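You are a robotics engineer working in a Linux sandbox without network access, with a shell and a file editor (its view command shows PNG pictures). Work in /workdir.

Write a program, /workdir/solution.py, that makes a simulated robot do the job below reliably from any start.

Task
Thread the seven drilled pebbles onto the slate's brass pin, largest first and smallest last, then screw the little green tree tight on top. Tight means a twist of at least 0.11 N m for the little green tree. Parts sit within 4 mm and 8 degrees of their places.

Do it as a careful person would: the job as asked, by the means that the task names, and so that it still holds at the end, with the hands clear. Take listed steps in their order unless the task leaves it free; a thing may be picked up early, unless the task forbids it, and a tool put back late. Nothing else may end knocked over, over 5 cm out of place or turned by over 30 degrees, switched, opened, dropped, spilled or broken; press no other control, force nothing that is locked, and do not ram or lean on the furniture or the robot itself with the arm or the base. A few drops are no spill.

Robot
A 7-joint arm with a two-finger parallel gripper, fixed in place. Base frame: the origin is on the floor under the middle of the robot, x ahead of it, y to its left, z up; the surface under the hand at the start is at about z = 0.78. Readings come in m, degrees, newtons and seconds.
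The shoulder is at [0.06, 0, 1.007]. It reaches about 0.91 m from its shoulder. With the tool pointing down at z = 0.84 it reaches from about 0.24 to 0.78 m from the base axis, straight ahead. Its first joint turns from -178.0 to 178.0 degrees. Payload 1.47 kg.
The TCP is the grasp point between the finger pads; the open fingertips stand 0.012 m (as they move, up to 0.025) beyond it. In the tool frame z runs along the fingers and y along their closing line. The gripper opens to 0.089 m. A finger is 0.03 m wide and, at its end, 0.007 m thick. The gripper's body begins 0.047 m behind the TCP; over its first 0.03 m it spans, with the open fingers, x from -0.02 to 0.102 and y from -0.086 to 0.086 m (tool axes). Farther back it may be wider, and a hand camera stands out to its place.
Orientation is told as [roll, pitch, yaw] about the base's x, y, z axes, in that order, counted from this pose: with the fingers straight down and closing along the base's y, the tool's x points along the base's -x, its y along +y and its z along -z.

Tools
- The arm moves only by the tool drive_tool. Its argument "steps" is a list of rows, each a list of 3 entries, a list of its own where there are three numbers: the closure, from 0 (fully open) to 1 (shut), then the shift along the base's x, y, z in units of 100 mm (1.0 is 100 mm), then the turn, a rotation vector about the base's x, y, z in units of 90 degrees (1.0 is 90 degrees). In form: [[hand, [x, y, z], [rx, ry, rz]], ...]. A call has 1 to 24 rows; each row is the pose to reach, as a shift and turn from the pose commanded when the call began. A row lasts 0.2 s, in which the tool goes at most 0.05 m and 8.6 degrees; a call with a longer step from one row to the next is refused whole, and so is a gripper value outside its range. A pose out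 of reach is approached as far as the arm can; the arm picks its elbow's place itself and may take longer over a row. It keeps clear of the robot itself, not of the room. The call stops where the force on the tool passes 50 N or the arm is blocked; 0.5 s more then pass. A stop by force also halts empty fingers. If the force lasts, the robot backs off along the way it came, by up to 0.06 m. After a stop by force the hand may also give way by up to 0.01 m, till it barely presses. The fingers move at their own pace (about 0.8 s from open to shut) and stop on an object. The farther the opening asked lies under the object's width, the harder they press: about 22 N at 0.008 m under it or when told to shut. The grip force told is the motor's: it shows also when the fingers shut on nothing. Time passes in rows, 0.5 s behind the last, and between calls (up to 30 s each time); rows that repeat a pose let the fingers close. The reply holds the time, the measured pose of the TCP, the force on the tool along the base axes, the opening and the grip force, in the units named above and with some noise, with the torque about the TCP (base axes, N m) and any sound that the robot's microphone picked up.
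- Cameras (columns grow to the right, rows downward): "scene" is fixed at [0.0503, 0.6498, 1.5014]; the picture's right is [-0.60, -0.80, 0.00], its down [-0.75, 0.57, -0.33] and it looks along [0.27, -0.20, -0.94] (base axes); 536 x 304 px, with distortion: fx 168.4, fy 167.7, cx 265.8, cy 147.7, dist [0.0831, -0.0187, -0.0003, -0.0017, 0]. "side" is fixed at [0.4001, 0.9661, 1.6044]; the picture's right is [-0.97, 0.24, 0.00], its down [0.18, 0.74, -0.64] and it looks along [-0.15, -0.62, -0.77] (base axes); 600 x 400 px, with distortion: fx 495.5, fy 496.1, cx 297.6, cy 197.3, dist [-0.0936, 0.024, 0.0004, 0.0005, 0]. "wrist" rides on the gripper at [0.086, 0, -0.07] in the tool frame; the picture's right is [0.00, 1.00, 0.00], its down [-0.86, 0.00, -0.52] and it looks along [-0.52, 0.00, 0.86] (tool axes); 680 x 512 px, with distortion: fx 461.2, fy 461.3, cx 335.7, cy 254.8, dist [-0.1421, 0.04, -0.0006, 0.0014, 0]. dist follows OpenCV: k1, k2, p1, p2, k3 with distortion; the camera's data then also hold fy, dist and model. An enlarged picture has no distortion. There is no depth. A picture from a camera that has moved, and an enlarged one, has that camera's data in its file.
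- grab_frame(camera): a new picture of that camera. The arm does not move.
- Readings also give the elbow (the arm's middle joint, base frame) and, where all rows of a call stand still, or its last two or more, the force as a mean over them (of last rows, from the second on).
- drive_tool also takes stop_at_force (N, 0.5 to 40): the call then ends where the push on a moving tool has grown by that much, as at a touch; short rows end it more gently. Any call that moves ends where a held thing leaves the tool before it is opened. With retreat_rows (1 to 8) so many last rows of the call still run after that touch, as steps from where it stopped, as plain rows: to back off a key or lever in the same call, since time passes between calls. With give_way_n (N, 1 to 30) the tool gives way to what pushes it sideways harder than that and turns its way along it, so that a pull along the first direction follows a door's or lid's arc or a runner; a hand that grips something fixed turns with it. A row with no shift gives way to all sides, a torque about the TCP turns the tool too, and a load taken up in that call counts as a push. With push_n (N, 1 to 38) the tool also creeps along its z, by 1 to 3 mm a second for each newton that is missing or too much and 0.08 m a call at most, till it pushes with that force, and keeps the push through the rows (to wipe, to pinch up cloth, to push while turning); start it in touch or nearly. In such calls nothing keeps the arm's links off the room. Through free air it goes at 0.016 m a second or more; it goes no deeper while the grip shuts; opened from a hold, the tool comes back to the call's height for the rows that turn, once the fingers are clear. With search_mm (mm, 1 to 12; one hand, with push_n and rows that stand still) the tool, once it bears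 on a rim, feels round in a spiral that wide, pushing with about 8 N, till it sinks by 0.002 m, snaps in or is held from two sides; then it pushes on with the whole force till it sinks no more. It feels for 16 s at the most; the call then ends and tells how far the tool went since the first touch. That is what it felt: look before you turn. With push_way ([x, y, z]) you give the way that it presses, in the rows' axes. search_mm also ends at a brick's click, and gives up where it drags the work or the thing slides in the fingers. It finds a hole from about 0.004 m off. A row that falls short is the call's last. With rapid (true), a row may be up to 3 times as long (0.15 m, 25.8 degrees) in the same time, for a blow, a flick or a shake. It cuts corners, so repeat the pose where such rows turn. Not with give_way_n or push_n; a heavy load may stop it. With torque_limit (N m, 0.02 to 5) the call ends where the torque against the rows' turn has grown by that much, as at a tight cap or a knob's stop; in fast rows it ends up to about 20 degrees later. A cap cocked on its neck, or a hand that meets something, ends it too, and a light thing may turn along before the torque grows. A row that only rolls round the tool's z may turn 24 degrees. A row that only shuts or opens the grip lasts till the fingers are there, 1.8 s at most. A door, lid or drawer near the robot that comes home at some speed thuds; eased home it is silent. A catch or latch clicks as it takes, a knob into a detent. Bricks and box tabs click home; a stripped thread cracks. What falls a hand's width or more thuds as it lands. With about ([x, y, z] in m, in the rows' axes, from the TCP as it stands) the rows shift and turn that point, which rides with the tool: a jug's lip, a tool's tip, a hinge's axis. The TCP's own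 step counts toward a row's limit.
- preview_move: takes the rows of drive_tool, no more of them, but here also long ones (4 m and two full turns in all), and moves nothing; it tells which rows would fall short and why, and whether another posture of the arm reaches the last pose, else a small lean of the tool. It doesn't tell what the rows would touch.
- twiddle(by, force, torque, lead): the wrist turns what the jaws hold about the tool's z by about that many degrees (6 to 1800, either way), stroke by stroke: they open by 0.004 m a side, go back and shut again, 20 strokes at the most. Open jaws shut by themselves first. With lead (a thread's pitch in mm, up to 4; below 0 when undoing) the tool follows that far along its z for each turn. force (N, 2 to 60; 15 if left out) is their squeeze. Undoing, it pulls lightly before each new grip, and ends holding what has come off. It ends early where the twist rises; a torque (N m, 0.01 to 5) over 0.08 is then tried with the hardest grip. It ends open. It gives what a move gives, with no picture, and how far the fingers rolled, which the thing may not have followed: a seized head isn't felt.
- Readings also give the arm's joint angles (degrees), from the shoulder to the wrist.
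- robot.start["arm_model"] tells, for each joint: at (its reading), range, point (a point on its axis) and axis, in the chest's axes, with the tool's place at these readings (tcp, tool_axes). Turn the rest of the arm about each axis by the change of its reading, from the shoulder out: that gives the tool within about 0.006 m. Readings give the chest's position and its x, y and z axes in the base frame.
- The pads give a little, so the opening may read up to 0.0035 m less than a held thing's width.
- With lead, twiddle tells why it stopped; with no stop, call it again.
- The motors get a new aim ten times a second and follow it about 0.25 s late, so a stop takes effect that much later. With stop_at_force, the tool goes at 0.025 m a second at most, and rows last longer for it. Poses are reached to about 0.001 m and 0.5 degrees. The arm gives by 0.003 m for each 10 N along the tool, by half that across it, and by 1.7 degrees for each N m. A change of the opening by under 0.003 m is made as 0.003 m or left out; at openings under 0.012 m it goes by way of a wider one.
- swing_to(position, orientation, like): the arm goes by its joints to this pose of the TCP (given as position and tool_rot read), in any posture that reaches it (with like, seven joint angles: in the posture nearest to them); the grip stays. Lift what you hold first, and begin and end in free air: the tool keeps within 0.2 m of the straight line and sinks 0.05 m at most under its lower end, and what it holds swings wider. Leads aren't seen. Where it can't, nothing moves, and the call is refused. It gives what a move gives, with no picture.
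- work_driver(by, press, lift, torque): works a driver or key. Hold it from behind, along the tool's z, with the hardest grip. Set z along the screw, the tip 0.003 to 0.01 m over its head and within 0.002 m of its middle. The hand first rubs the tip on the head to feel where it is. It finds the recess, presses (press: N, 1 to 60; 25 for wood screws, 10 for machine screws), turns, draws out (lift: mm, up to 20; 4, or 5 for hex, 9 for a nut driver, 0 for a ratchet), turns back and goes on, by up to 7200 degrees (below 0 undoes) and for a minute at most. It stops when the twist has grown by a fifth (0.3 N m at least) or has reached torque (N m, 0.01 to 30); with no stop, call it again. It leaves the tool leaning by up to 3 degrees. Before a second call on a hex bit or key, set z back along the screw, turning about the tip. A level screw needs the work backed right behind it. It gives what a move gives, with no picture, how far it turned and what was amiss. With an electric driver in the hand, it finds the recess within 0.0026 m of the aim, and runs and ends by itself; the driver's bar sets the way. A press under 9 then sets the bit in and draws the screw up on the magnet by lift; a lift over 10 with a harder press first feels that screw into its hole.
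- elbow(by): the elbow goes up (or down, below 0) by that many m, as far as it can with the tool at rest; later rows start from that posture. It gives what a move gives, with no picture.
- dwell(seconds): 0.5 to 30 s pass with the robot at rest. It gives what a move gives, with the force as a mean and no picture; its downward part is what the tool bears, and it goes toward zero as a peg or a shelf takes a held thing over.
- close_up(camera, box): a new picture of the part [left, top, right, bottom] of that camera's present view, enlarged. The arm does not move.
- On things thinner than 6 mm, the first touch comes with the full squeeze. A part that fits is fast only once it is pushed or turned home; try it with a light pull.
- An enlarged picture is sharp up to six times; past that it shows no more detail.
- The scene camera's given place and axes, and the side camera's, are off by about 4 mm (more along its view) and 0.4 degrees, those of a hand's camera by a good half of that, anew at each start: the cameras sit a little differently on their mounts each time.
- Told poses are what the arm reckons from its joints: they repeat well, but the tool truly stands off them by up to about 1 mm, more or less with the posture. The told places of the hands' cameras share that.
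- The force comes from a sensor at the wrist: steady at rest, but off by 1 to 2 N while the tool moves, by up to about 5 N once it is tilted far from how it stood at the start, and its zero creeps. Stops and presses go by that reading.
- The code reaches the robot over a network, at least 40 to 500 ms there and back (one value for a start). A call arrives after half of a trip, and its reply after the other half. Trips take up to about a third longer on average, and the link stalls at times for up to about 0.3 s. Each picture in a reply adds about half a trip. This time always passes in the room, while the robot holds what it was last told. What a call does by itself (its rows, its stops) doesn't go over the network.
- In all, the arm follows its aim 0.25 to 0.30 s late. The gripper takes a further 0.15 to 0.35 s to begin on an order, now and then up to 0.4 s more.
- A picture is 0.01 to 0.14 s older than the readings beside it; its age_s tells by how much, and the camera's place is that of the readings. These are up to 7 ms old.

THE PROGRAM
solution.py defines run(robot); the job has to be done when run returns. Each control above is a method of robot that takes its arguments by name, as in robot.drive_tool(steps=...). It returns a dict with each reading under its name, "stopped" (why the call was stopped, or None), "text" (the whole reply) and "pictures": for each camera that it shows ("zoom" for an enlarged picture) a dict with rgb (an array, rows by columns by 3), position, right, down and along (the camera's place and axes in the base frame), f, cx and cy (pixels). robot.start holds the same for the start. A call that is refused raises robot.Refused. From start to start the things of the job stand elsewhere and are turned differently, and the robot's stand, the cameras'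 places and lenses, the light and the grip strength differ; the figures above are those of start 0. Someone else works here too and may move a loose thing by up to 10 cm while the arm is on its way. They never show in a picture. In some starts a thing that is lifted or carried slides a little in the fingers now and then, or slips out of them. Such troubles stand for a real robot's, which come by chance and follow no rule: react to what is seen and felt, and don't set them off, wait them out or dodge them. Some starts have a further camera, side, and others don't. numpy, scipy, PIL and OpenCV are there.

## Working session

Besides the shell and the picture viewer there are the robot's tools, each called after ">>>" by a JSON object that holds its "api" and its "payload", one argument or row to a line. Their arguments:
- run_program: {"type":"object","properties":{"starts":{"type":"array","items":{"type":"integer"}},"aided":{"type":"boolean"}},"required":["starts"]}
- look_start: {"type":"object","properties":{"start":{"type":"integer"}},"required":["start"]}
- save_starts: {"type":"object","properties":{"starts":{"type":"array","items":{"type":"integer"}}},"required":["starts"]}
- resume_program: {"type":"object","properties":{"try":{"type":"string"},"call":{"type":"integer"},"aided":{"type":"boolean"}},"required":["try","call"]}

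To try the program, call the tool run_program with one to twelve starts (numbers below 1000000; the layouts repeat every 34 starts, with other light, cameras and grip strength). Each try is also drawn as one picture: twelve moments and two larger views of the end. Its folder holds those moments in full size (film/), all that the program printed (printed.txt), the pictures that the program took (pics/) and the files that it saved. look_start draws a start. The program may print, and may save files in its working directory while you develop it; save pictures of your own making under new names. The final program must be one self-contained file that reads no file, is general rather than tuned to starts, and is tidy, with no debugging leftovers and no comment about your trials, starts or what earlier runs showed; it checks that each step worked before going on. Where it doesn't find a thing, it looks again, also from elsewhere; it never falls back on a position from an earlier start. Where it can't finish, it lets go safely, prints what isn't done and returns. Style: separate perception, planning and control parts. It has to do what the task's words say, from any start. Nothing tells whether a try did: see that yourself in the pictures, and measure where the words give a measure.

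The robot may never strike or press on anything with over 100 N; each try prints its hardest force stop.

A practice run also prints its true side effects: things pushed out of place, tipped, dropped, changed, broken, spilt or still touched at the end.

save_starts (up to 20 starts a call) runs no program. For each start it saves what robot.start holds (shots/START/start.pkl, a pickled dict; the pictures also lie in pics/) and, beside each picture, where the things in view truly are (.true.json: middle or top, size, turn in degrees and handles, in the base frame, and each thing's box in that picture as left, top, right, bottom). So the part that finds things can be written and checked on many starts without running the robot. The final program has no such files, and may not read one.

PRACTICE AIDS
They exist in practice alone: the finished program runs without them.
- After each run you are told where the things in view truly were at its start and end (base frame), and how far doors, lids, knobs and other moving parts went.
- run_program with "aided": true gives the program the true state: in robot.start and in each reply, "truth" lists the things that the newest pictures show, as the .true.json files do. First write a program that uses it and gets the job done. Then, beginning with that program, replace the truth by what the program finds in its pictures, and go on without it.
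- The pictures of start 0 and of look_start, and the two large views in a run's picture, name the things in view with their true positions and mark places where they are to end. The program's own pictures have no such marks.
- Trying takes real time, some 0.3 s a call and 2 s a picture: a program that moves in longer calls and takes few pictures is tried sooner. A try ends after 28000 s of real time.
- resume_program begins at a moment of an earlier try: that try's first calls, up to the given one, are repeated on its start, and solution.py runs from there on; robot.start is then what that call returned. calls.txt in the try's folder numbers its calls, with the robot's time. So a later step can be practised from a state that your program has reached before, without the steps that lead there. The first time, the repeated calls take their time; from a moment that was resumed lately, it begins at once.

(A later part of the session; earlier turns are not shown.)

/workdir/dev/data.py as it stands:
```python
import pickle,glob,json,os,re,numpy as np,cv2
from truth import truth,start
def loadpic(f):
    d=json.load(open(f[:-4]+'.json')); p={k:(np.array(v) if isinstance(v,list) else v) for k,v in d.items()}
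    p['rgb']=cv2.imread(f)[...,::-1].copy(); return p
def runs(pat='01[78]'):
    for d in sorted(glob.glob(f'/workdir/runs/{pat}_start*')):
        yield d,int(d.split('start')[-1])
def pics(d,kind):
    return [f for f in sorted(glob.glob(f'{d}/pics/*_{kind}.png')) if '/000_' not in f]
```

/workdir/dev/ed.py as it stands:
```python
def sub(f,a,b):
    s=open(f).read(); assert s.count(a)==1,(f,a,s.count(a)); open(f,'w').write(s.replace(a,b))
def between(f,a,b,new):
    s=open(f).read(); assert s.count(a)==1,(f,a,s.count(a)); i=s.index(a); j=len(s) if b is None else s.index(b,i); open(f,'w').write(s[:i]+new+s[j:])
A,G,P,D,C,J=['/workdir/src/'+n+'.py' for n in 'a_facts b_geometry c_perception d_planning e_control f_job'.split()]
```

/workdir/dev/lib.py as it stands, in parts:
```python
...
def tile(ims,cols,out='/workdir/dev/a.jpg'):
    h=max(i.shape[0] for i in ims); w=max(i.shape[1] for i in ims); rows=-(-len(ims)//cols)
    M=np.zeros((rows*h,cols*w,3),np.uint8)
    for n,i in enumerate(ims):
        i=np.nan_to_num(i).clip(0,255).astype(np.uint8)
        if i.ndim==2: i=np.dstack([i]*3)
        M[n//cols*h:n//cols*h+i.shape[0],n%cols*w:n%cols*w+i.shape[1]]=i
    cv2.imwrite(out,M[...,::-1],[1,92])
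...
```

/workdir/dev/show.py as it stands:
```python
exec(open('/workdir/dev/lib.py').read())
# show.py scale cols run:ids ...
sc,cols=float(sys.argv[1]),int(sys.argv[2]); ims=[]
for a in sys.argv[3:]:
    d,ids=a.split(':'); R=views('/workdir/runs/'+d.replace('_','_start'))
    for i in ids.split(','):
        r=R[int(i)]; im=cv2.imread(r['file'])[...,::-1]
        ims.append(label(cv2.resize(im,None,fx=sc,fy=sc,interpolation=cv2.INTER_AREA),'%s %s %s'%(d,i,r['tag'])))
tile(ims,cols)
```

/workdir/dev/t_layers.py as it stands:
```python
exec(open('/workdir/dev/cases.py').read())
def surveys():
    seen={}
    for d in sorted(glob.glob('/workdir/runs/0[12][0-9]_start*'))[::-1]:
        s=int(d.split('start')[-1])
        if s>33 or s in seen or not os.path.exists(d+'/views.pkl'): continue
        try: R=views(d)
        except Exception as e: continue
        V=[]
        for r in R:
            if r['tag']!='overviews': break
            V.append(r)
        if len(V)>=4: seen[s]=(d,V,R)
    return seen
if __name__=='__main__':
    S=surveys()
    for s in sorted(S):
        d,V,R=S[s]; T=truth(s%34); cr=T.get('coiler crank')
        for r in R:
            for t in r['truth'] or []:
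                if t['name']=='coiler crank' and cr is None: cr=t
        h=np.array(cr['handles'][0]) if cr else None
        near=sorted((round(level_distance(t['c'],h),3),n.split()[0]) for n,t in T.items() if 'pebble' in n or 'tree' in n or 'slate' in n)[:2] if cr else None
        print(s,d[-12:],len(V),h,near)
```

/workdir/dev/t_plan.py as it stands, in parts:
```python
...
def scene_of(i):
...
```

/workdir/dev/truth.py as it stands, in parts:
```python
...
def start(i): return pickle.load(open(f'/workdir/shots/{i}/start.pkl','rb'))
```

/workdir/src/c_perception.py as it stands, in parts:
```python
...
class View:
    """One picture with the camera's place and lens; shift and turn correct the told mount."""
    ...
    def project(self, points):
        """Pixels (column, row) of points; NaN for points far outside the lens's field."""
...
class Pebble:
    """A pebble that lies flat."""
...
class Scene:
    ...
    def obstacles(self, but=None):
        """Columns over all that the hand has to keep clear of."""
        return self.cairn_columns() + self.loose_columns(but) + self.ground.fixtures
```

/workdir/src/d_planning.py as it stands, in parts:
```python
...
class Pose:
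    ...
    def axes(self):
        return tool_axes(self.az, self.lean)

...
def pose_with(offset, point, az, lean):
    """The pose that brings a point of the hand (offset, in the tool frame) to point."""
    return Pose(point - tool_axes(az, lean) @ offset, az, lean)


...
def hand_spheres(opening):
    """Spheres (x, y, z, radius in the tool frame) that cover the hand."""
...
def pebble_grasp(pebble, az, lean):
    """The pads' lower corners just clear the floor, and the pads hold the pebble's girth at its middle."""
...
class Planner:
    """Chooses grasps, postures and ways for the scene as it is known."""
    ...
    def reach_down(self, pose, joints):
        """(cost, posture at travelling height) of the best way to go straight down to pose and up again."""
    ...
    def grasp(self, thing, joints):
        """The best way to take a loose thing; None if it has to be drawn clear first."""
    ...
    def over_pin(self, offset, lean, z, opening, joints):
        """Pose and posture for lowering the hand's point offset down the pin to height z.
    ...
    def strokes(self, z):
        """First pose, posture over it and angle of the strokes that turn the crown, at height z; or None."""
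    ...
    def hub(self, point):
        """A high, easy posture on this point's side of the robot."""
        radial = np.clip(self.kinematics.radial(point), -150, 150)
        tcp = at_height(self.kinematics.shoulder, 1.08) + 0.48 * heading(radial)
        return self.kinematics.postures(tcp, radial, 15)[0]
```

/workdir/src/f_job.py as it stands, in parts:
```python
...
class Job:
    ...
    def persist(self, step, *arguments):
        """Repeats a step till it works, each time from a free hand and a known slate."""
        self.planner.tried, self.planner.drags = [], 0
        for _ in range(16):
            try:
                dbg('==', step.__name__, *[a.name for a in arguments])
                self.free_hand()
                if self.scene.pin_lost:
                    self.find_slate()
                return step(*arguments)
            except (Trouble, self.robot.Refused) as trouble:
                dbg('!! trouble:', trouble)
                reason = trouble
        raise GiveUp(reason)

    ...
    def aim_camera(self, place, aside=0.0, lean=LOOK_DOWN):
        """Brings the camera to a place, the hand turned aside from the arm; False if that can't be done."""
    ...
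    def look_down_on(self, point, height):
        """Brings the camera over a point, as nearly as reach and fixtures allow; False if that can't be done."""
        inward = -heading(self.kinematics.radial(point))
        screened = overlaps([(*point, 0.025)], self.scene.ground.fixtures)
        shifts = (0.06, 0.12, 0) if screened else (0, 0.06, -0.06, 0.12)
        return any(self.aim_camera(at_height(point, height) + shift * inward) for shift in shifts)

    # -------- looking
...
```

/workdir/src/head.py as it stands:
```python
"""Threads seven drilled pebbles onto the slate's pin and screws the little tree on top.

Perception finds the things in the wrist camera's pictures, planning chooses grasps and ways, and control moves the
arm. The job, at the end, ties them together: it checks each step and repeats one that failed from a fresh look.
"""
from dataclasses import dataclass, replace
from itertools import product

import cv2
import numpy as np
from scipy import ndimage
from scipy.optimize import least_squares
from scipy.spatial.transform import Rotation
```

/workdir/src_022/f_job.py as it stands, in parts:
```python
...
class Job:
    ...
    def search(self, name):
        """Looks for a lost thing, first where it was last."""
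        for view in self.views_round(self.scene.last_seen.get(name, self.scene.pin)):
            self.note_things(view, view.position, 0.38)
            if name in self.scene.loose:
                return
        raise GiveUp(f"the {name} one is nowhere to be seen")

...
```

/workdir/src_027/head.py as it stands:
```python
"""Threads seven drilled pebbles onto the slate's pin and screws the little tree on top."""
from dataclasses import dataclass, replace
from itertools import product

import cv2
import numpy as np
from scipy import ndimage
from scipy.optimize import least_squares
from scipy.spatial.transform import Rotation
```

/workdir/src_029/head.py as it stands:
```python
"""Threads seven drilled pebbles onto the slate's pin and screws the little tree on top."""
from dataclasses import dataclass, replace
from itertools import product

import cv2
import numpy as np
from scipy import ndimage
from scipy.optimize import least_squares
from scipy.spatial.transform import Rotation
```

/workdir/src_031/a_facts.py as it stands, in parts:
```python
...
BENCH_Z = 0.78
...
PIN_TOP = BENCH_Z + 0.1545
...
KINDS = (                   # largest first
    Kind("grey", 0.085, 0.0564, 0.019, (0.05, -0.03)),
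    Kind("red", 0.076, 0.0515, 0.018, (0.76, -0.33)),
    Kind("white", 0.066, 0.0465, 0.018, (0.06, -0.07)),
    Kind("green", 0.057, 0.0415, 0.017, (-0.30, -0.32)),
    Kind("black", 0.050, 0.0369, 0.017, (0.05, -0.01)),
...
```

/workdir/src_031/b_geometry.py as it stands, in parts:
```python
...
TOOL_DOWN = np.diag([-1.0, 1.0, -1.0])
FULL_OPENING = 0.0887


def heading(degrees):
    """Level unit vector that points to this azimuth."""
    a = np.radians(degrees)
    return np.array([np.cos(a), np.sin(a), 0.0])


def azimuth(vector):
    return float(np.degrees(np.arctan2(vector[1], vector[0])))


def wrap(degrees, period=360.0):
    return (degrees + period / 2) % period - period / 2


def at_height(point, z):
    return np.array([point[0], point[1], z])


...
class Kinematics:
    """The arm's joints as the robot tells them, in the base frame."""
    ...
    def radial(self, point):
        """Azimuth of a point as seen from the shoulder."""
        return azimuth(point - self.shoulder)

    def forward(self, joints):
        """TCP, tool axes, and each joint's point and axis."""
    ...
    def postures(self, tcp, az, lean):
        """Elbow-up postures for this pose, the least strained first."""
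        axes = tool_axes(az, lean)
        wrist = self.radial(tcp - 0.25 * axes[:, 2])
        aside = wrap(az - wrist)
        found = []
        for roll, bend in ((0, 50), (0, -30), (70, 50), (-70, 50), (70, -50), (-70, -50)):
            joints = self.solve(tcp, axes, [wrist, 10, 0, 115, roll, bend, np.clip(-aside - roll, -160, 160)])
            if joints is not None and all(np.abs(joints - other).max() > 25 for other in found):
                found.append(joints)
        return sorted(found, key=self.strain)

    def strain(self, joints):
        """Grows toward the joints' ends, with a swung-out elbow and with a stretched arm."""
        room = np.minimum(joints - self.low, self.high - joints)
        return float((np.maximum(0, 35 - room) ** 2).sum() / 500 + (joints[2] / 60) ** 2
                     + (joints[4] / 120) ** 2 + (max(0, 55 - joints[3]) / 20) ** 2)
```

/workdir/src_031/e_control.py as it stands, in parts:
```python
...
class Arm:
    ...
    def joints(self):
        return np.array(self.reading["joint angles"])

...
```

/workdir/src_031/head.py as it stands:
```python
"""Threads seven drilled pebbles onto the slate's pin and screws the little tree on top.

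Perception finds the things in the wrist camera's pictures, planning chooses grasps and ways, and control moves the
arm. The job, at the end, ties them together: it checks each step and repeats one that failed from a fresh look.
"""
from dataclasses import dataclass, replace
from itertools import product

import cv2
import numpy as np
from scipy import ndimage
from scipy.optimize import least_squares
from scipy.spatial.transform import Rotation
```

```bash
cd /workdir && n=$(grep -n 'stopped in a swing' runs/033_start359/log.txt | cut -d: -f1); sed -n "$((n-9)),$((n+5))p" runs/033_start359/log.txt | cut -c1-260; echo; grep -c refused runs/033_start*/log.txt | tr '\n' ' '; echo; a=$(grep -n '376.4' runs/033_start72/log.txt | head -1 | cut -d: -f1); sed -n "$((a-6)),$((a+150))p" runs/033_start72/log.txt | grep -E '^view|^!!|seen|grasp|push_n|stopped|SOUND' | cut -c1-200 | head -60
```

```text
swing 219.2 [0.0209, 0.478, 1.0799] [0.1, 14.9, -85.2] F [0.1, 0.0, 0.5] M [-0.03, 0.01, 0.0] op 0.0888 q [92, -12, 2, 116, 0, 61, 0] [ 95. -12.  -0. 115.  -0.  61.  -0.]   
   route 1
!! refused 4
swing 221.9 [0.0223, 0.5579, 1.0344] [15.2, 14.4, -130.2] F [-0.2, -1.1, 0.3] M [0.14, -0.03, 0.05] op 0.0888 q [101, 18, 1, 84, -21, 82, 58] [102.  18.  -0.  85. -21.  82.  58.]   
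!! refused 3
swing 224.0 [0.0206, 0.5905, 1.0102] [16.9, 30.1, -153.9] F [-0.5, -1.5, 0.2] M [0.19, -0.05, 0.13] op 0.0888 q [109, 33, -4, 69, -30, 92, 87] [107.  33.  -1.  69. -31.  92.  87.]   
!! refused 2
!! refused 1
swing 226.2 [0.0197, 0.5921, 1.0068] [16.8, 31.7, -155.5] F [-1.5, -1.8, -1.0] M [0.19, -0.18, 0.16] op 0.0888 q [109, 34, -4, 68, -30, 92, 89] [110.  37.  -3.  65. -33.  94.  94.] the arm was blocked (arm near the robot's body); the commanded pose is  
!! trouble: the arm was stopped in a swing
== thread white
   route 1
swing 229.1 [0.0193, 0.5736, 0.9952] [0.0, 31.1, -86.0] F [0.2, 0.3, 0.6] M [-0.1, 0.02, 0.03] op 0.0888 q [93, 1, 1, 124, 0, 24, 0] [ 94.   1.  -0. 124.  -0.  24.  -0.]   
view 25 locate 229.1 drift [0.4 0.1 0.1]
   seen white [0.0161 0.6107 0.797 ] yaw 174 score 0.76 

runs/033_start340/log.txt:0 runs/033_start342/log.txt:0 runs/033_start346/log.txt:0 runs/033_start348/log.txt:0 runs/033_start350/log.txt:0 runs/033_start355/log.txt:0 runs/033_start356/log.txt:1 runs/033_start357/log.txt:0 runs/033_start359/log.txt:15 runs/033_start361/log.txt:0 runs/033_start363/log.txt:0 runs/033_start72/log.txt:0 
view 50 grip 367.8 drift [-0.4 -0.4  0.1]
   seen yellow [0.5072 0.4087 0.795 ] yaw 120 score 0.57 
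drive 376.4 [0.5104, 0.4021, 0.9791] [0.0, 48.9, -60.0] F [-0.4, -0.6, -1.1] M [0.19, 0.11, -0.13] op 0.0053 q [20, 27, 7, 89, 48, 75, -112]  stopped in row 7: the held thing left the tool; the comman
!! trouble: it slipped out of the fingers
view 51 sight_pin 383.7 drift [-0.4 -0.8  0.1]
view 52 uppermost 383.7 drift [-0.1 -0.6  0.1]
view 53 views_round 386.2 drift [-1.2 -0.   0.1]
   seen yellow [0.6178 0.4429 0.795 ] yaw 120 score 0.25 
view 54 locate 388.8 drift [-0.  -0.3  0.3]
   seen yellow [0.6158 0.4419 0.795 ] yaw 105 score 0.18 
   grasp [0.6177 0.4348 0.8087] aside 67 lean 49 width 0.0319 [ 22.  42.   4.  67.  49.  70. -97.] way out None
view 55 grip 400.5 drift [-0.6  0.1  0.4]
   not seen yellow
!! trouble: it isn't where it was
view 56 locate 408.7 drift [-0.3 -0.5 -0. ]
!! drag Stray(place=array([0.6188, 0.4404, 0.801 ]), edge=None, stroke=0.045) (Pose(tcp=array([0.6142, 0.4358, 0.8363]), az=45, lean=45), array([ 32.0734,  22.2556,   7.4076, 105.0332,  15.5746,   8.4
drive 426.6 [0.6137, 0.4366, 0.8353] [0.2, 44.8, -134.9] F [-1.0, -0.5, 1.1] M [0.11, 0.09, 0.07] op 0.0 q [26, 40, 16, 107, 14, -11, -25] {'stop_at_force': 2} stopped in row 12: the force on the tool
drive 430.6 [0.5919, 0.3965, 0.8176] [0.2, 44.8, -134.9] F [-0.2, -0.6, -0.4] M [0.09, 0.05, 0.05] op 0.0 q [17, 38, 22, 117, 10, -18, -26] {'push_n': 3, 'push_way': [0, 0, -1]}   
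!! trouble: it lies awkwardly
view 57 sight_pin 438.5 drift [-0.4 -0.4 -0.6]
view 58 uppermost 438.5 drift [ 0.3 -0.2 -0.6]
view 59 views_round 440.7 drift [ 0.1 -0.9  0.4]
   seen yellow [0.6066 0.4454 0.795 ] yaw 132 score 0.46 
view 60 locate 442.4 drift [ 0.3 -0.1 -0.6]
   seen yellow [0.6066 0.4454 0.795 ] yaw 123 score 0.40 
   grasp [0.6097 0.4387 0.8086] aside 76 lean 49 width 0.0325 [ 22.  50.   4.  53.  47.  82. -99.] way out None
view 61 grip 454.2 drift [ 0.2 -0.2 -0.4]
   seen yellow [0.6066 0.4454 0.795 ] yaw 105 score 0.31 
drive 458.8 [0.6077, 0.4384, 0.8172] [0.2, 48.9, -82.8] F [-0.9, -0.9, 0.2] M [0.2, 0.08, -0.06] op 0.0487 q [23, 48, 8, 83, 59, 48, -112] {'stop_at_force': 4} stopped in row 12: the force on the tool
!! trouble: the hand was stopped on its way
view 62 locate 466.5 drift [-0.1 -0.5 -0.5]
   seen yellow [0.6066 0.4454 0.795 ] yaw 126 score 0.40 
   grasp [0.6011 0.4414 0.8081] aside -3 lean 49 width 0.0420 [ 48.  21.  -9. 110.  -4.  -0.   8.] way out None
view 63 grip 475.7 drift [-0.1 -0.4 -0. ]
   seen yellow [0.6066 0.4454 0.795 ] yaw 105 score 0.34 
!! trouble: it isn't where it was
view 64 locate 480.9 drift [ 0.1 -0.8 -0.2]
   seen yellow [0.6066 0.4454 0.795 ] yaw 126 score 0.35 
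!! drag Stray(place=array([0.6066, 0.4454, 0.795 ]), edge=None, stroke=0.045) (Pose(tcp=array([0.6019, 0.4407, 0.8363]), az=45, lean=45), array([ 32.7568,  21.0982,   7.5697, 106.9421,  13.0791,   7.5
drive 498.5 [0.6023, 0.4409, 0.8291] [0.0, 44.9, -134.9] F [0.1, -0.5, 0.1] M [0.07, 0.09, 0.07] op 0.0 q [27, 40, 15, 109, 11, -13, -22] {'stop_at_force': 2} stopped in row 15: the force on the tool 
drive 502.4 [0.6016, 0.3958, 0.8147] [-0.1, 44.9, -134.9] F [-0.1, -0.6, -0.2] M [0.07, 0.07, 0.05] op 0.0 q [16, 40, 22, 115, 6, -17, -24] {'push_n': 3, 'push_way': [0, 0, -1]}   
!! trouble: it lies awkwardly
view 65 sight_pin 509.9 drift [-0.3 -0.1 -0.2]
view 66 uppermost 509.9 drift [ 0.1 -0.  -0.1]
view 67 views_round 512.9 drift [-1.3  0.4  0.2]
   seen yellow [0.6077 0.4399 0.795 ] yaw 138 score 0.37 
view 68 locate 514.7 drift [-0.3 -0.7 -0.3]
   seen yellow [0.6077 0.4389 0.795 ] yaw 132 score 0.38 
!! drag Stray(place=array([0.6077, 0.4389, 0.795 ]), edge=None, stroke=0.045) (Pose(tcp=array([0.603 , 0.4342, 0.8363]), az=45, lean=45), array([ 31.4613,  20.574 ,   8.4949, 107.6889,  14.1004,   7.4
drive 533.3 [0.6031, 0.4345, 0.8281] [0.2, 44.9, -134.8] F [-0.2, -0.9, 0.1] M [0.09, 0.1, 0.09] op 0.0 q [26, 40, 16, 110, 10, -13, -22] {'stop_at_force': 2} stopped in row 15: the force on the tool 
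drive 537.1 [0.6028, 0.3887, 0.8125] [0.2, 44.9, -134.8] F [0.2, -0.4, -0.1] M [0.05, 0.09, 0.05] op 0.0 q [15, 40, 22, 116, 5, -17, -24] {'push_n': 3, 'push_way': [0, 0, -1]}   
!! trouble: it lies awkwardly
view 69 sight_pin 545.3 drift [0.6 0.2 0.1]
```

```bash
cd /workdir && python3 dev/show.py 0.45 4 033_72:53,54,55,60,61,64,68,72,76,80,84,85 >/dev/null 2>&1; a=$(grep -n '== thread white' runs/033_start359/log.txt | head -1 | cut -d: -f1); sed -n "$a,+62p" runs/033_start359/log.txt | grep -v -E 'refused [0-3]|^   (route|cheapest)' | cut -c1-170 | head -36
```

```text
== thread white
swing 195.9 [0.0705, 0.544, 0.9941] [6.4, 23.6, -119.2] F [-0.2, -0.6, 0.4] M [0.04, -0.02, 0.02] op 0.0888 q [95, 2, 0, 116, -25, 48, 50] [ 96.   2.  -1. 115. -25.  49. 
swing 198.1 [0.0185, 0.5763, 0.9953] [-0.2, 31.2, -85.8] F [0.3, 0.3, 0.8] M [-0.11, 0.02, 0.02] op 0.0888 q [92, 1, 2, 123, 0, 24, 0] [ 94.   1.  -0. 123.  -0.  24.  -0.
view 24 locate 198.1 drift [ 0.5 -0.2  0.1]
   seen white [0.0161 0.6107 0.797 ] yaw 174 score 0.75 
   grasp [0.01   0.6113 0.8077] aside -101 lean 49 width 0.0465 [113.  47.  -3.  54. -42. 102. 116.] way out None
swing 201.1 [0.0141, 0.5934, 0.9955] [7.9, 17.5, -125.8] F [-0.4, -0.7, 0.2] M [0.1, -0.06, 0.01] op 0.0888 q [101, 18, 0, 92, -20, 65, 55] [101.  19.  -0.  91. -20.  65.
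!! refused 4
swing 203.2 [0.0157, 0.6101, 0.9859] [13.7, 29.6, -150.5] F [-0.5, -1.0, 0.3] M [0.13, -0.04, 0.08] op 0.0888 q [107, 33, -2, 73, -31, 83, 86] [107.  33.  -2.  73. -31.  
swing 205.3 [0.0144, 0.6134, 0.9864] [11.1, 39.4, -165.4] F [-0.5, -1.5, -0.1] M [0.16, -0.05, 0.14] op 0.0888 q [110, 40, -3, 63, -36, 93, 101] [110.  40.  -2.  63. -36.
swing 209.9 [0.025, 0.4784, 1.0805] [0.2, 14.7, -85.7] F [0.0, 0.2, 0.2] M [-0.05, -0.01, 0.0] op 0.0888 q [94, -12, 0, 115, 0, 62, 0] [ 94. -12.  -0. 115.  -0.  61.  -0.
!! refused 4
swing 212.7 [0.0247, 0.5584, 1.0363] [15.3, 15.0, -130.3] F [-0.4, -1.1, 0.2] M [0.14, -0.06, 0.05] op 0.0888 q [102, 18, 0, 84, -21, 82, 58] [103.  18.  -1.  84. -21.  8
swing 215.0 [0.0209, 0.5908, 1.0113] [16.8, 30.7, -153.8] F [-0.6, -1.3, 0.0] M [0.15, -0.07, 0.11] op 0.0888 q [109, 33, -4, 69, -30, 91, 87] [107.  33.  -1.  69. -31.  
swing 219.2 [0.0209, 0.478, 1.0799] [0.1, 14.9, -85.2] F [0.1, 0.0, 0.5] M [-0.03, 0.01, 0.0] op 0.0888 q [92, -12, 2, 116, 0, 61, 0] [ 95. -12.  -0. 115.  -0.  61.  -0.]
!! refused 4
swing 221.9 [0.0223, 0.5579, 1.0344] [15.2, 14.4, -130.2] F [-0.2, -1.1, 0.3] M [0.14, -0.03, 0.05] op 0.0888 q [101, 18, 1, 84, -21, 82, 58] [102.  18.  -0.  85. -21.  8
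swing 224.0 [0.0206, 0.5905, 1.0102] [16.9, 30.1, -153.9] F [-0.5, -1.5, 0.2] M [0.19, -0.05, 0.13] op 0.0888 q [109, 33, -4, 69, -30, 92, 87] [107.  33.  -1.  69. -31.  
swing 226.2 [0.0197, 0.5921, 1.0068] [16.8, 31.7, -155.5] F [-1.5, -1.8, -1.0] M [0.19, -0.18, 0.16] op 0.0888 q [109, 34, -4, 68, -30, 92, 89] [110.  37.  -3.  65. -33. 
!! trouble: the arm was stopped in a swing
== thread white
swing 229.1 [0.0193, 0.5736, 0.9952] [0.0, 31.1, -86.0] F [0.2, 0.3, 0.6] M [-0.1, 0.02, 0.03] op 0.0888 q [93, 1, 1, 124, 0, 24, 0] [ 94.   1.  -0. 124.  -0.  24.  -0.] 
view 25 locate 229.1 drift [0.4 0.1 0.1]
   seen white [0.0161 0.6107 0.797 ] yaw 174 score 0.76 
   grasp [0.0222 0.6101 0.8077] aside 80 lean 49 width 0.0465 [  75.   30.    3.   84.   48.   79. -111.] way out None
swing 232.0 [0.0203, 0.5923, 0.9945] [-7.1, 21.2, -53.4] F [0.1, 0.3, 0.2] M [-0.07, 0.0, 0.03] op 0.0888 q [84, 14, 5, 100, 21, 56, -50] [ 86.  14.   2. 100.  22.  56. -
swing 234.4 [0.0223, 0.6106, 0.9894] [0.3, 49.0, -5.7] F [0.3, 0.9, 0.2] M [-0.1, 0.01, 0.11] op 0.0888 q [72, 30, 7, 84, 46, 78, -111] [  75.   30.    3.   84.   48.   7
drive 236.6 [0.0218, 0.6105, 0.9893] [0.2, 49.0, -5.8] F [0.1, 1.0, 0.3] M [-0.11, -0.03, 0.12] op 0.0627 q [72, 30, 7, 84, 46, 78, -111]    
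drive 242.6 [0.0224, 0.6097, 0.8679] [0.2, 49.0, -5.8] F [0.4, 1.0, 0.3] M [-0.12, 0.0, 0.12] op 0.0627 q [72, 38, 7, 90, 49, 68, -121] {'stop_at_force': 4}   
view 26 grip 242.6 drift [ 0.1  0.3 -0. ]
   seen white [0.0161 0.6097 0.797 ] yaw 174 score 0.72 
drive 244.8 [0.0218, 0.6091, 0.8581] [0.2, 49.0, -5.8] F [0.2, 0.9, 0.5] M [-0.09, -0.04, 0.11] op 0.0627 q [72, 39, 7, 90, 49, 67, -122]    
drive 248.2 [0.0219, 0.6088, 0.8081] [0.2, 49.0, -5.8] F [0.3, 0.8, 0.5] M [-0.1, -0.01, 0.1] op 0.0627 q [72, 44, 8, 90, 49, 64, -126] {'stop_at_force': 4}   
drive 250.4 [0.0219, 0.6089, 0.8074] [0.2, 48.9, -5.8] F [0.2, 0.8, 0.3] M [-0.09, -0.02, 0.11] op 0.0469 q [72, 44, 8, 90, 49, 64, -126]    
drive 252.9 [0.0217, 0.609, 0.9895] [0.2, 49.0, -5.8] F [0.7, 0.9, -0.8] M [-0.11, 0.03, 0.11] op 0.0469 q [70, 30, 9, 84, 46, 78, -110]    
swing 255.7 [0.1825, 0.4788, 0.9897] [-0.1, 48.8, -32.7] F [0.2, 1.3, -0.5] M [-0.18, -0.04, 0.15] op 0.0469 q [55, 4, 1, 119, 53, 70, -116] [  54.    4.    2.  119.   53
```

View /workdir/dev/a.jpg

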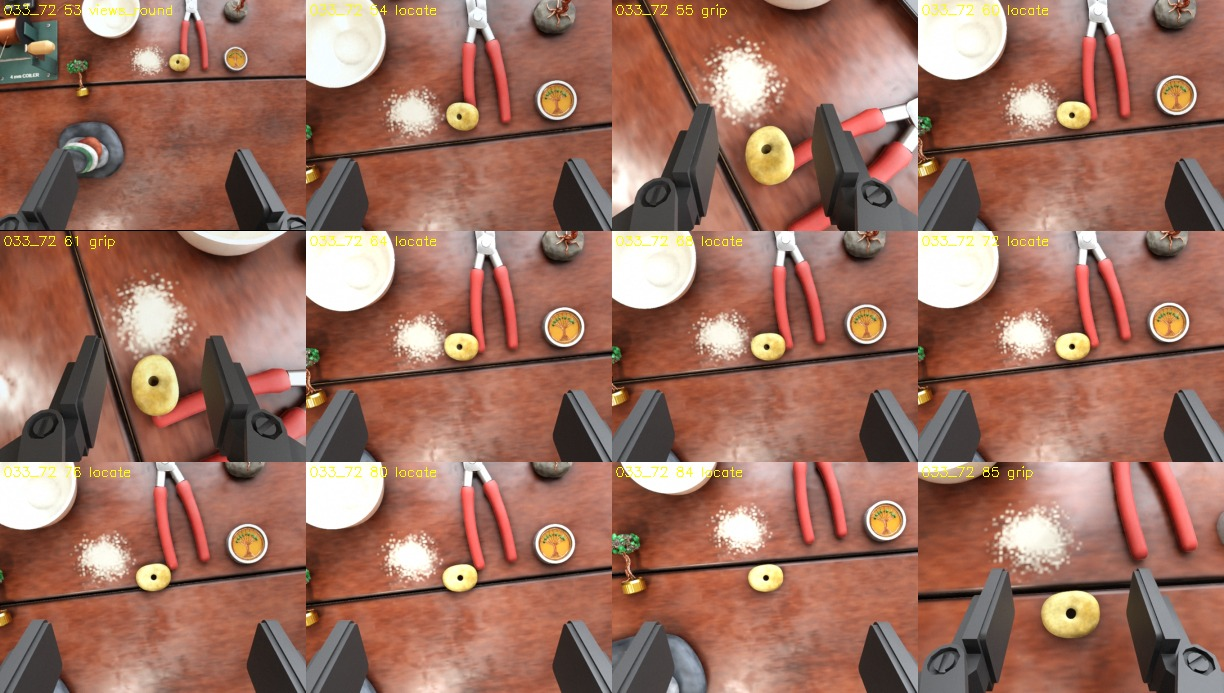

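```bash
cd /workdir && grep -n -i refus runs/033_start359/calls.txt | head -5 | cut -c1-300; grep -h -i -o -E 'refused.{0,260}' runs/*/printed.txt 2>/dev/null | sort | uniq -c | sort -rn | head -8; grep -h 'arm was blocked' runs/*/log.txt | cut -c1-20,95-260 | head; for d in runs/0[23][0-9]_start*; do [ -f $d/log.txt ] && n=$(grep -c 'refused 4' $d/log.txt) && echo -n "$(basename $d):$n "; done; cat > /tmp/q.py <<'EOF'
exec(open('/workdir/dev/lib.py').read())
K=Kinematics(start(19))
for q in ([109,34,-4,68,-30,92,89],[110,40,-3,63,-36,93,101],[113,47,-3,54,-42,102,116],[101,18,1,84,-21,82,58],[94,-12,0,115,0,61,0]):
    print(q,K.forward(np.array(q,float))[2][[1,3,5]].round(3).tolist())
print(start(19)['pictures']['scene']['position'], start(0)['pictures']['scene']['position'])
EOF
python3 /tmp/q.py
```

```text
      6 Refused(got["refused"])
      5 Refused: it found no way there; nothing moved
      4 refused it found no way there; nothing moved
      2 refused
      1 Refused: 514 is not a number from 0 to 512
swing 1.4 [-0.1362, op 0.0888 q [97, 0, 17, 101, -1, 77, -58] [107. -13.   9. 116.  -1.  61. -32.] the arm was blocked (arm near the robot's body); the commanded pose is  
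swing 226.2 [0.0197, 0.16] op 0.0888 q [109, 34, -4, 68, -30, 92, 89] [110.  37.  -3.  65. -33.  94.  94.] the arm was blocked (arm near the robot's body); the commanded pose is  
025_start0:4 025_start10:13 025_start21:1 025_start28:1 025_start5:14 026_start12:15 026_start4:8 027_start12:6 027_start20:7 028_start41:1 028_start66:1 029_start32:29 029_start9:18 030_start32:9 030_start9:2 033_start356:1 033_start359:4 [109, 34, -4, 68, -30, 92, 89] [[0.06, 0.0, 1.007], [-0.004, 0.197, 1.221], [-0.099, 0.535, 1.226]]
[110, 40, -3, 63, -36, 93, 101] [[0.06, 0.0, 1.007], [-0.016, 0.216, 1.198], [-0.123, 0.55, 1.196]]
[113, 47, -3, 54, -42, 102, 116] [[0.06, 0.0, 1.007], [-0.035, 0.231, 1.169], [-0.161, 0.559, 1.179]]
[101, 18, 1, 84, -21, 82, 58] [[0.06, 0.0, 1.007], [0.032, 0.138, 1.269], [-0.041, 0.481, 1.274]]
[94, -12, 0, 115, 0, 61, 0] [[0.06, 0.0, 1.007], [0.06, -0.009, 1.305], [0.036, 0.341, 1.303]]
[0.4   0.5   1.502] [0.05  0.65  1.501]
```

```bash
cd /workdir && cat > /tmp/q.py <<'EOF'
exec(open('/workdir/dev/lib.py').read())
import re,os
v=View(start(0)['pictures']['side'])
f=least_squares(lambda z: v.project(np.array([0.06,0,z[0]]))-[334,112],[0.7]); z0=f.x[0]; print('stand top',z0,f.fun)
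m=least_squares(lambda p: v.project(np.array([*p,z0]))-[416,143],[0,0]).x; print('mast',m, v.project(np.array([*m,1.1])))
K=Kinematics(start(0))
def gaps(q,m):
    P=K.forward(np.array(q,float))[2][[1,3,5]]
    pts=np.vstack([np.linspace(P[0],P[1],12),np.linspace(P[1],P[2],12)])
    return np.hypot(*(pts[:,:2]-m).T).min()
G=[];B=[]
for f in glob.glob('runs/0*/log.txt'):
    L=open(f).read().split('\n')
    for i,l in enumerate(L):
        g=re.search(r' q (\[[-\d, ]+\])',l)
        if g and l.startswith('swing'):
            q=eval(g.group(1))
            if q[0]>80:
                G.append(gaps(q,m))
                if 'blocked' in l or any('refused 0' in x for x in L[i+1:i+6]): B.append((round(G[-1],3),q,f[5:17],'blocked' in l))
print(np.percentile(G,(0,1,5,10,25,50)).round(3),len(G))
for b in sorted(B)[::max(1,len(B)//16)]: print(b)
print([b for b in B if b[3]])
ims=[start(i)['pictures']['side']['rgb'] for i in range(34) if 'side' in start(i)['pictures']][:6]
tile([cv2.resize(i,None,fx=.6,fy=.6) for i in ims],3)
EOF
python3 /tmp/q.py
```

```text
stand top 0.7387920193219388 [0.092 0.007]
mast [-0.107  0.163] [447.752  11.964]
[0.009 0.035 0.076 0.085 0.125 0.163] 712
(np.float64(0.009), [119, -20, 11, 124, 5, 54, -4], '029_start32/', False)
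(np.float64(0.033), [116, -19, 9, 123, 3, 54, -2], '029_start32/', False)
(np.float64(0.058), [111, -15, 8, 119, 3, 58, -3], '029_start32/', False)
(np.float64(0.069), [109, -18, 7, 121, 4, 59, -3], '029_start9/l', False)
(np.float64(0.076), [108, -26, 6, 131, 2, 47, -10], '026_start12/', False)
(np.float64(0.08), [107, -4, 8, 108, 2, 58, -1], '026_start12/', False)
(np.float64(0.081), [111, -4, 4, 108, 0, 58, 0], '026_start12/', False)
(np.float64(0.085), [109, -4, 5, 108, 1, 58, -1], '027_start12/', False)
(np.float64(0.088), [103, 10, 14, 94, -3, 48, 4], '029_start32/', False)
(np.float64(0.09), [102, 6, 13, 97, -2, 48, 4], '029_start32/', False)
(np.float64(0.091), [103, 5, 11, 117, -55, 73, 52], '029_start32/', False)
(np.float64(0.091), [109, 10, 5, 108, -47, 82, 95], '029_start32/', False)
(np.float64(0.093), [106, 16, 10, 87, -3, 50, -6], '027_start12/', False)
(np.float64(0.095), [106, -18, 4, 120, 2, 63, -2], '029_start32/', False)
(np.float64(0.103), [103, -39, 4, 139, 4, 49, -3], '029_start9/l', False)
(np.float64(0.108), [109, 34, -4, 68, -30, 92, 89], '033_start359', True)
(np.float64(0.164), [83, -69, 9, 142, 7, 94, -2], '029_start9/l', False)
(np.float64(0.232), [134, -75, 16, 143, 3, 107, 66], '027_start20/', False)
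[(np.float64(0.086), [97, 0, 17, 101, -1, 77, -58], '027_start12/', True), (np.float64(0.108), [109, 34, -4, 68, -30, 92, 89], '033_start359', True)]
```

View /workdir/dev/a.jpg

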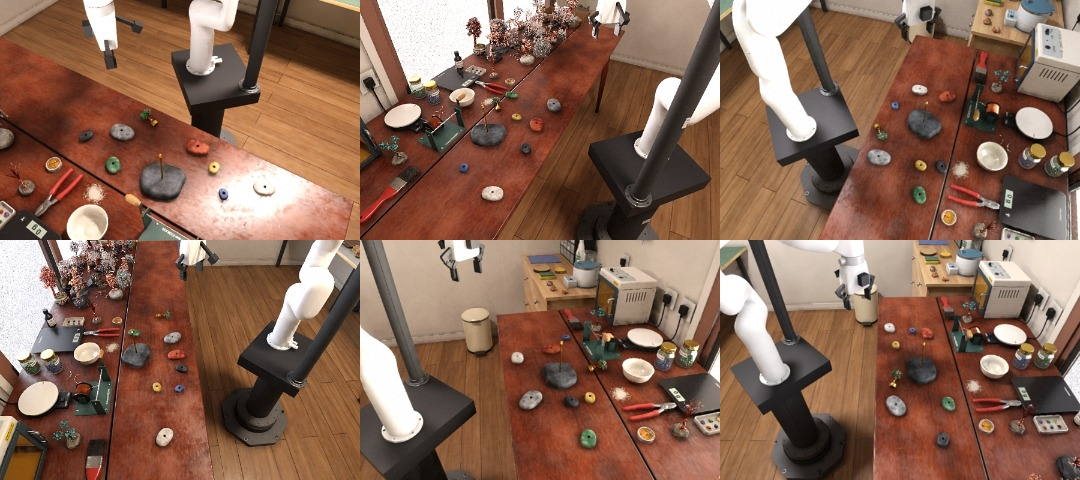

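```bash
cd /workdir && cp -r src src_033 && cat > /tmp/e5.py <<'EOF'
exec(open('/workdir/dev/ed.py').read())
sub(G,'''FULL_OPENING = 0.0887
''','''FULL_OPENING = 0.0887
MAST = np.array([-0.167, 0.163])        # where the robot's camera mast stands, counted from the shoulder
''')
sub(G,'''            if joints is not None and all(np.abs(joints - other).max() > 25 for other in found):
                found.append(joints)
        return sorted(found, key=self.strain)

    def strain(self, joints):
        """Grows toward the joints' ends, with a swung-out elbow and with a stretched arm."""
        room = np.minimum(joints - self.low, self.high - joints)
        return float((np.maximum(0, 35 - room) ** 2).sum() / 500 + (joints[2] / 60) ** 2
                     + (joints[4] / 120) ** 2 + (max(0, 55 - joints[3]) / 20) ** 2)
''','''            if joints is not None and all(np.abs(joints - other).max() > 25 for other in found):
                found.append(joints)
        return sorted((joints for joints in found if self.mast_gap(joints) > 0.105), key=self.strain)

    def mast_gap(self, joints):
        """Level distance from the forearm to the mast; 0 where the arm would have had to turn past it."""
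        elbow, wrist = self.forward(joints)[2][[3, 5], :2] - self.shoulder[:2]
        if joints[0] > azimuth(MAST):
            return 0.0
        return float(np.linalg.norm(np.linspace(elbow, wrist, 12) - MAST, axis=1).min())

    def strain(self, joints):
        """Grows toward the joints' ends and the mast, with a swung-out elbow and with a stretched arm."""
        room = np.minimum(joints - self.low, self.high - joints)
        return float((np.maximum(0, 35 - room) ** 2).sum() / 500 + (joints[2] / 60) ** 2 + (joints[4] / 120) ** 2
                     + (max(0, 55 - joints[3]) / 20) ** 2 + (max(0, 0.135 - self.mast_gap(joints)) / 0.015) ** 2)
''')
sub(D,"np.clip(self.kinematics.radial(point), -150, 150)","np.clip(self.kinematics.radial(point), -150, azimuth(MAST) - 40)")
sub(J,'''        return any(self.aim_camera(at_height(point, height) + shift * inward) for shift in shifts)
''','''        return any(self.aim_camera(at_height(point, height) + shift * inward, aside)
                   for aside, shift in product((0, 70), shifts))
''')
sub(J,"for _ in range(16):","for _ in range(24):")
EOF
python3 /tmp/e5.py && cat > /tmp/q.py <<'EOF'
exec(open("/workdir/dev/t_plan.py").read().rsplit("if __name__",1)[0])
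ims=[]
for i in [i for i in range(34) if 'side' in start(i)['pictures']][:12]:
    p=start(i)['pictures']['side']; v=View(p); K=Kinematics(start(i)); im=np.ascontiguousarray(p['rgb'].copy())
    for z in np.arange(0.74,1.4,0.05):
        u=v.project(np.r_[K.shoulder[:2]+MAST,z])
        if np.isfinite(u).all(): cv2.circle(im,(int(u[0]),int(u[1])),4,(0,255,0),-1)
    ims.append(cv2.resize(im,None,fx=.45,fy=.45))
tile(ims,4)
s,K,S=scene_of(32); P=Planner(K,S); q=np.array(s['joint angles']); mount=np.array([0.086,0,-0.07])
for az in range(-180,180,15): P.hub(K.shoulder+heading(az))
for az in (90,100,105,110,115,120):
  for r in (0.55,0.72):
    p=at_height(K.shoulder,BENCH_Z+0.017)+r*heading(az); row=[]
    for aside in (0,70):
        for h in (1.1,1.2):
            pose=pose_with(mount,at_height(p,h),az+aside,31.2); row.append(len(K.postures(pose.tcp,pose.az,pose.lean)))
    gs=[P.grasp(Pebble(KINDS[2],p,y,1),q) for y in (0,45,90,135)]
    pin=S.pin.copy(); S.pin=at_height(p,PIN_TOP); L=S.loose; S.loose={}
    o=[P.over_pin(np.array([-0.015,0,0.02]),l,z,0.06,q)[0] for l,z in ((49,0.81),(70,PIN_TOP))]; st=P.strokes(0.985); S.pin=pin; S.loose=L
    print(az,r,row,[g and (round(wrap(g.pose.az-az)),g.pose.lean) for g in gs],[x and round(x.az-az) for x in o],st and (st[0].lean,st[2]))
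EOF
python3 /tmp/q.py; python3 dev/t_plan.py | cut -c1-150 | awk 'NF>3'
```

```text
90 0.55 [1, 1, 2, 1] [(90, 49.0), (-45, 49.0), (0, 49.0), (45, 49.0)] [65, 65] (0, 96)
90 0.72 [1, 1, 1, 0] [(0, 49.0), (-45, 49.0), (0, 49.0), (45, 49.0)] [50, 65] (24, 96)
100 0.55 [1, 1, 2, 1] [(80, 49.0), (117, 49.0), (-2, 49.0), (35, 49.0)] [65, 65] (0, 96)
100 0.72 [1, 1, 1, 0] [(72, 49.0), (35, 49.0), (-2, 49.0), (35, 49.0)] [65, 65] (12, 64)
105 0.55 [1, 1, 2, 1] [(75, 49.0), (120, 49.0), (75, 49.0), (30, 49.0)] [65, 65] (0, 96)
105 0.72 [1, 1, 1, 0] [(75, 49.0), (30, 49.0), (-15, 49.0), (30, 49.0)] [65, 65] (12, 96)
110 0.55 [0, 0, 2, 1] [(70, 49.0), (115, 49.0), (70, 49.0), (25, 49.0)] [65, 65] None
110 0.72 [0, 0, 1, 0] [(70, 49.0), (25, 49.0), (70, 49.0), (25, 49.0)] [65, 65] (12, 96)
115 0.55 [0, 0, 2, 1] [(65, 49.0), (110, 49.0), (65, 49.0), (20, 49.0)] [65, 65] None
115 0.72 [0, 0, 1, 0] [(65, 49.0), (20, 49.0), (65, 49.0), (20, 49.0)] [65, 65] None
120 0.55 [0, 0, 2, 1] [(60, 49.0), (105, 49.0), (60, 49.0), (105, 49.0)] [65, 65] None
120 0.72 [0, 0, 1, 0] [(60, 49.0), (15, 49.0), (60, 49.0), (15, 49.0)] [65, 65] None
4 | fix | tree:-150/-15 FETCH gap 9
7 | fix | black:-151/-20 FETCH gap 32
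12 | fix | pin grey gap 17 | pin red gap 17 | pin white gap 17 | pin green gap 18Traceback (most recent call last):
  File "/workdir/dev/t_plan.py", line 26, in <module>
    d=P.drag(Stray(th.place),q); out.append(name+':NONE drag %s'%(d[0] and (d[0].az,d[0].lean,d[2]),)); continue
  File "/workdir/src/d_planning.py", line 230, in drag
    for stray in strays:
                 ^^^^^^
TypeError: 'Stray' object is not iterable
```

View /workdir/dev/a.jpg

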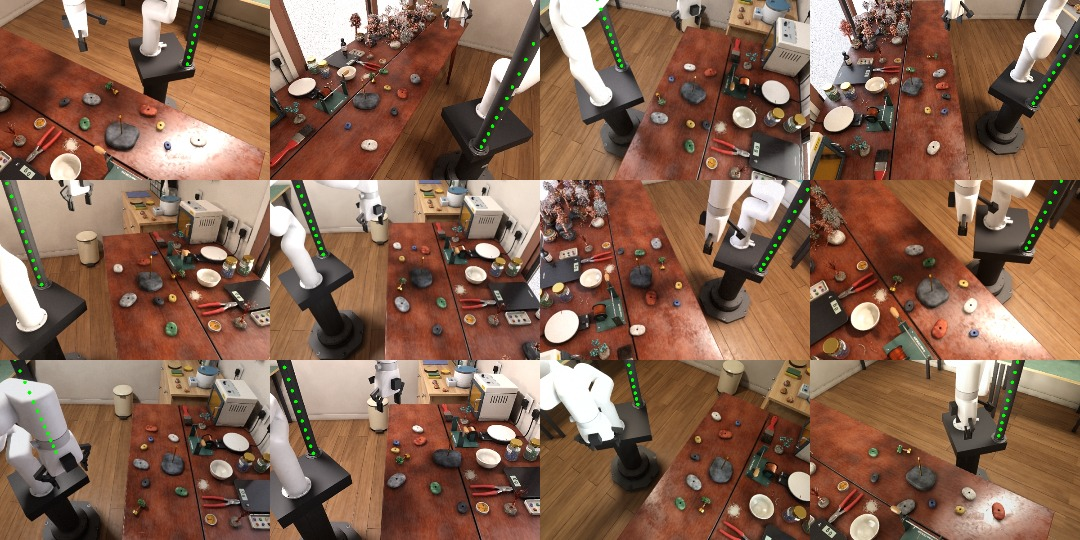

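```bash
cd /workdir && sed -i "s/d=P.drag(Stray(th.place),q); out.append(name+':NONE drag %s'%(d\[0\] and/d=P.drag([Stray(np.array(c[:3])) for c in th.columns()],q); out.append(name+':NONE drag %s'%(d and/" dev/t_plan.py && python3 dev/t_plan.py | cut -c1-170 | awk 'NF>3'; a=$(grep -n '== thread black' runs/028_start48/log.txt | head -1 | cut -d: -f1); sed -n "$a,+12p" runs/028_start48/log.txt | grep -E 'seen|grasp|!!' | cut -c1-150; grep -c . runs/031_start116/calls.txt
```

```text
4 | fix | tree:-150/-15 FETCH gap 9
7 | fix | black:-151/-20 FETCH gap 32
12 | fix | pin grey gap 17 | pin red gap 17 | pin white gap 17 | pin green gap 18
14 | fix | black:NONE drag (120, 25, array([-0.045,  0.   ,  0.   ]))
17 | fix | green:-10/0 FETCH gap 21
25 | fix | tree:-155/-30 FETCH gap 25
32 | fix | tree:-72/30 FETCH gap 29
   seen black [0.3394 0.5446 0.796 ] yaw 132 score 0.79 
   grasp [0.3441 0.5394 0.8084] aside 70 lean 49 width 0.0369 [  44.   23.    4.   95.   52.   68. -108.]
443
```

```bash
cd /workdir && cat > /tmp/q.py <<'EOF'
exec(open("/workdir/dev/t_plan.py").read().rsplit("if __name__",1)[0])
s,K,S=scene_of(14); P=Planner(K,S); q=np.array(s['joint angles'])
for k in KINDS[:4]: S.loose.pop(k.name); S.stacked.append(k)
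th=S.loose['black']; cols=S.obstacles(but='black'); print(th, S.pin, np.array(S.ground.fixtures)[:4], H[14])
def gap(g):
    sp=hand_spheres(g.opening); c=g.pose.tcp+sp[:,:3]@g.pose.axes.T; best=(1,None,None)
    for j,(x,y,top,r) in enumerate(cols):
        d=np.hypot(np.maximum(0,np.hypot(c[:,0]-x,c[:,1]-y)-r),np.maximum(0,c[:,2]-top))-sp[:,3]
        best=min(best,(d.min(),j,d.argmin()))
    return best,sp
R=[]
for lean in (49,35,25,12,0,-10,-20,-35):
    for turn in range(0,360,15):
        g=pebble_grasp(th,th.yaw+turn,lean); (d,j,k),sp=gap(g)
        if d>-0.004: R.append((round(d*1000,1),lean,turn,np.round(cols[j],3).tolist(),sp[k].round(3).tolist(),round(P.reach_down(g.pose,q)[0],1)))
for r in sorted(R,key=lambda r:-r[0])[:16]: print(r)
EOF
python3 /tmp/q.py
```

```text
Pebble(kind=Kind(name='black', length=0.05, width=0.0369, height=0.017, tint=(0.05, -0.01)), place=array([0.34 , 0.544, 0.796]), yaw=135.0, score=1) [0.288 0.443 0.934] [[0.386 0.616 0.923 0.017]
 [0.395 0.607 0.923 0.017]
 [0.404 0.598 0.923 0.017]
 [0.412 0.59  0.923 0.017]] [0.4   0.598 0.91 ]
(np.float64(11.6), 12, 330, [0.412, 0.59, 0.923, 0.017], [0.0, 0.057, -0.05, 0.018], np.float64(0.2))
(np.float64(9.5), -10, 150, [0.412, 0.59, 0.923, 0.017], [0.0, -0.057, -0.05, 0.018], np.float64(0.5))
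(np.float64(8.4), -20, 150, [0.288, 0.443, 0.876, 0.028], [0.0, 0.057, -0.077, 0.022], np.float64(0.6))
(np.float64(8.3), -10, 60, [0.288, 0.443, 0.8, 0.066], [0.011, -0.036, 0.004, 0.005], np.float64(0.2))
(np.float64(7.8), -10, 75, [0.288, 0.443, 0.858, 0.033], [0.094, 0.0, -0.083, 0.025], np.float64(0.3))
(np.float64(6.6), 0, 60, [0.404, 0.598, 0.923, 0.017], [-0.044, 0.012, -0.094, 0.016], np.float64(0.2))
(np.float64(5.7), -10, 45, [0.288, 0.443, 0.8, 0.066], [0.011, -0.035, 0.005, 0.005], np.float64(0.2))
(np.float64(5.7), -20, 75, [0.288, 0.443, 0.84, 0.038], [0.094, 0.0, -0.083, 0.025], np.float64(0.3))
(np.float64(5.3), 0, 75, [0.395, 0.607, 0.923, 0.017], [-0.044, 0.012, -0.094, 0.016], np.float64(0.4))
(np.float64(4.8), 49, 195, [0.351, 0.651, 0.88, 0.02], [0.0, -0.055, -0.05, 0.018], np.float64(0.7))
(np.float64(4.3), 12, 315, [0.386, 0.616, 0.923, 0.017], [0.094, 0.0, -0.083, 0.025], np.float64(0.2))
(np.float64(4.1), -20, 60, [0.288, 0.443, 0.876, 0.028], [0.0, -0.058, -0.077, 0.022], np.float64(0.3))
(np.float64(3.6), 12, 225, [0.412, 0.59, 0.923, 0.017], [0.094, 0.0, -0.083, 0.025], np.float64(0.4))
(np.float64(3.2), 12, 210, [0.372, 0.63, 0.88, 0.02], [0.0, -0.057, -0.077, 0.022], np.float64(0.5))
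(np.float64(3.0), -20, 30, [0.288, 0.443, 0.858, 0.033], [0.0, -0.057, -0.05, 0.018], np.float64(0.2))
(np.float64(2.8), 25, 210, [0.288, 0.443, 0.858, 0.033], [0.0, 0.057, -0.05, 0.018], np.float64(0.5))
```

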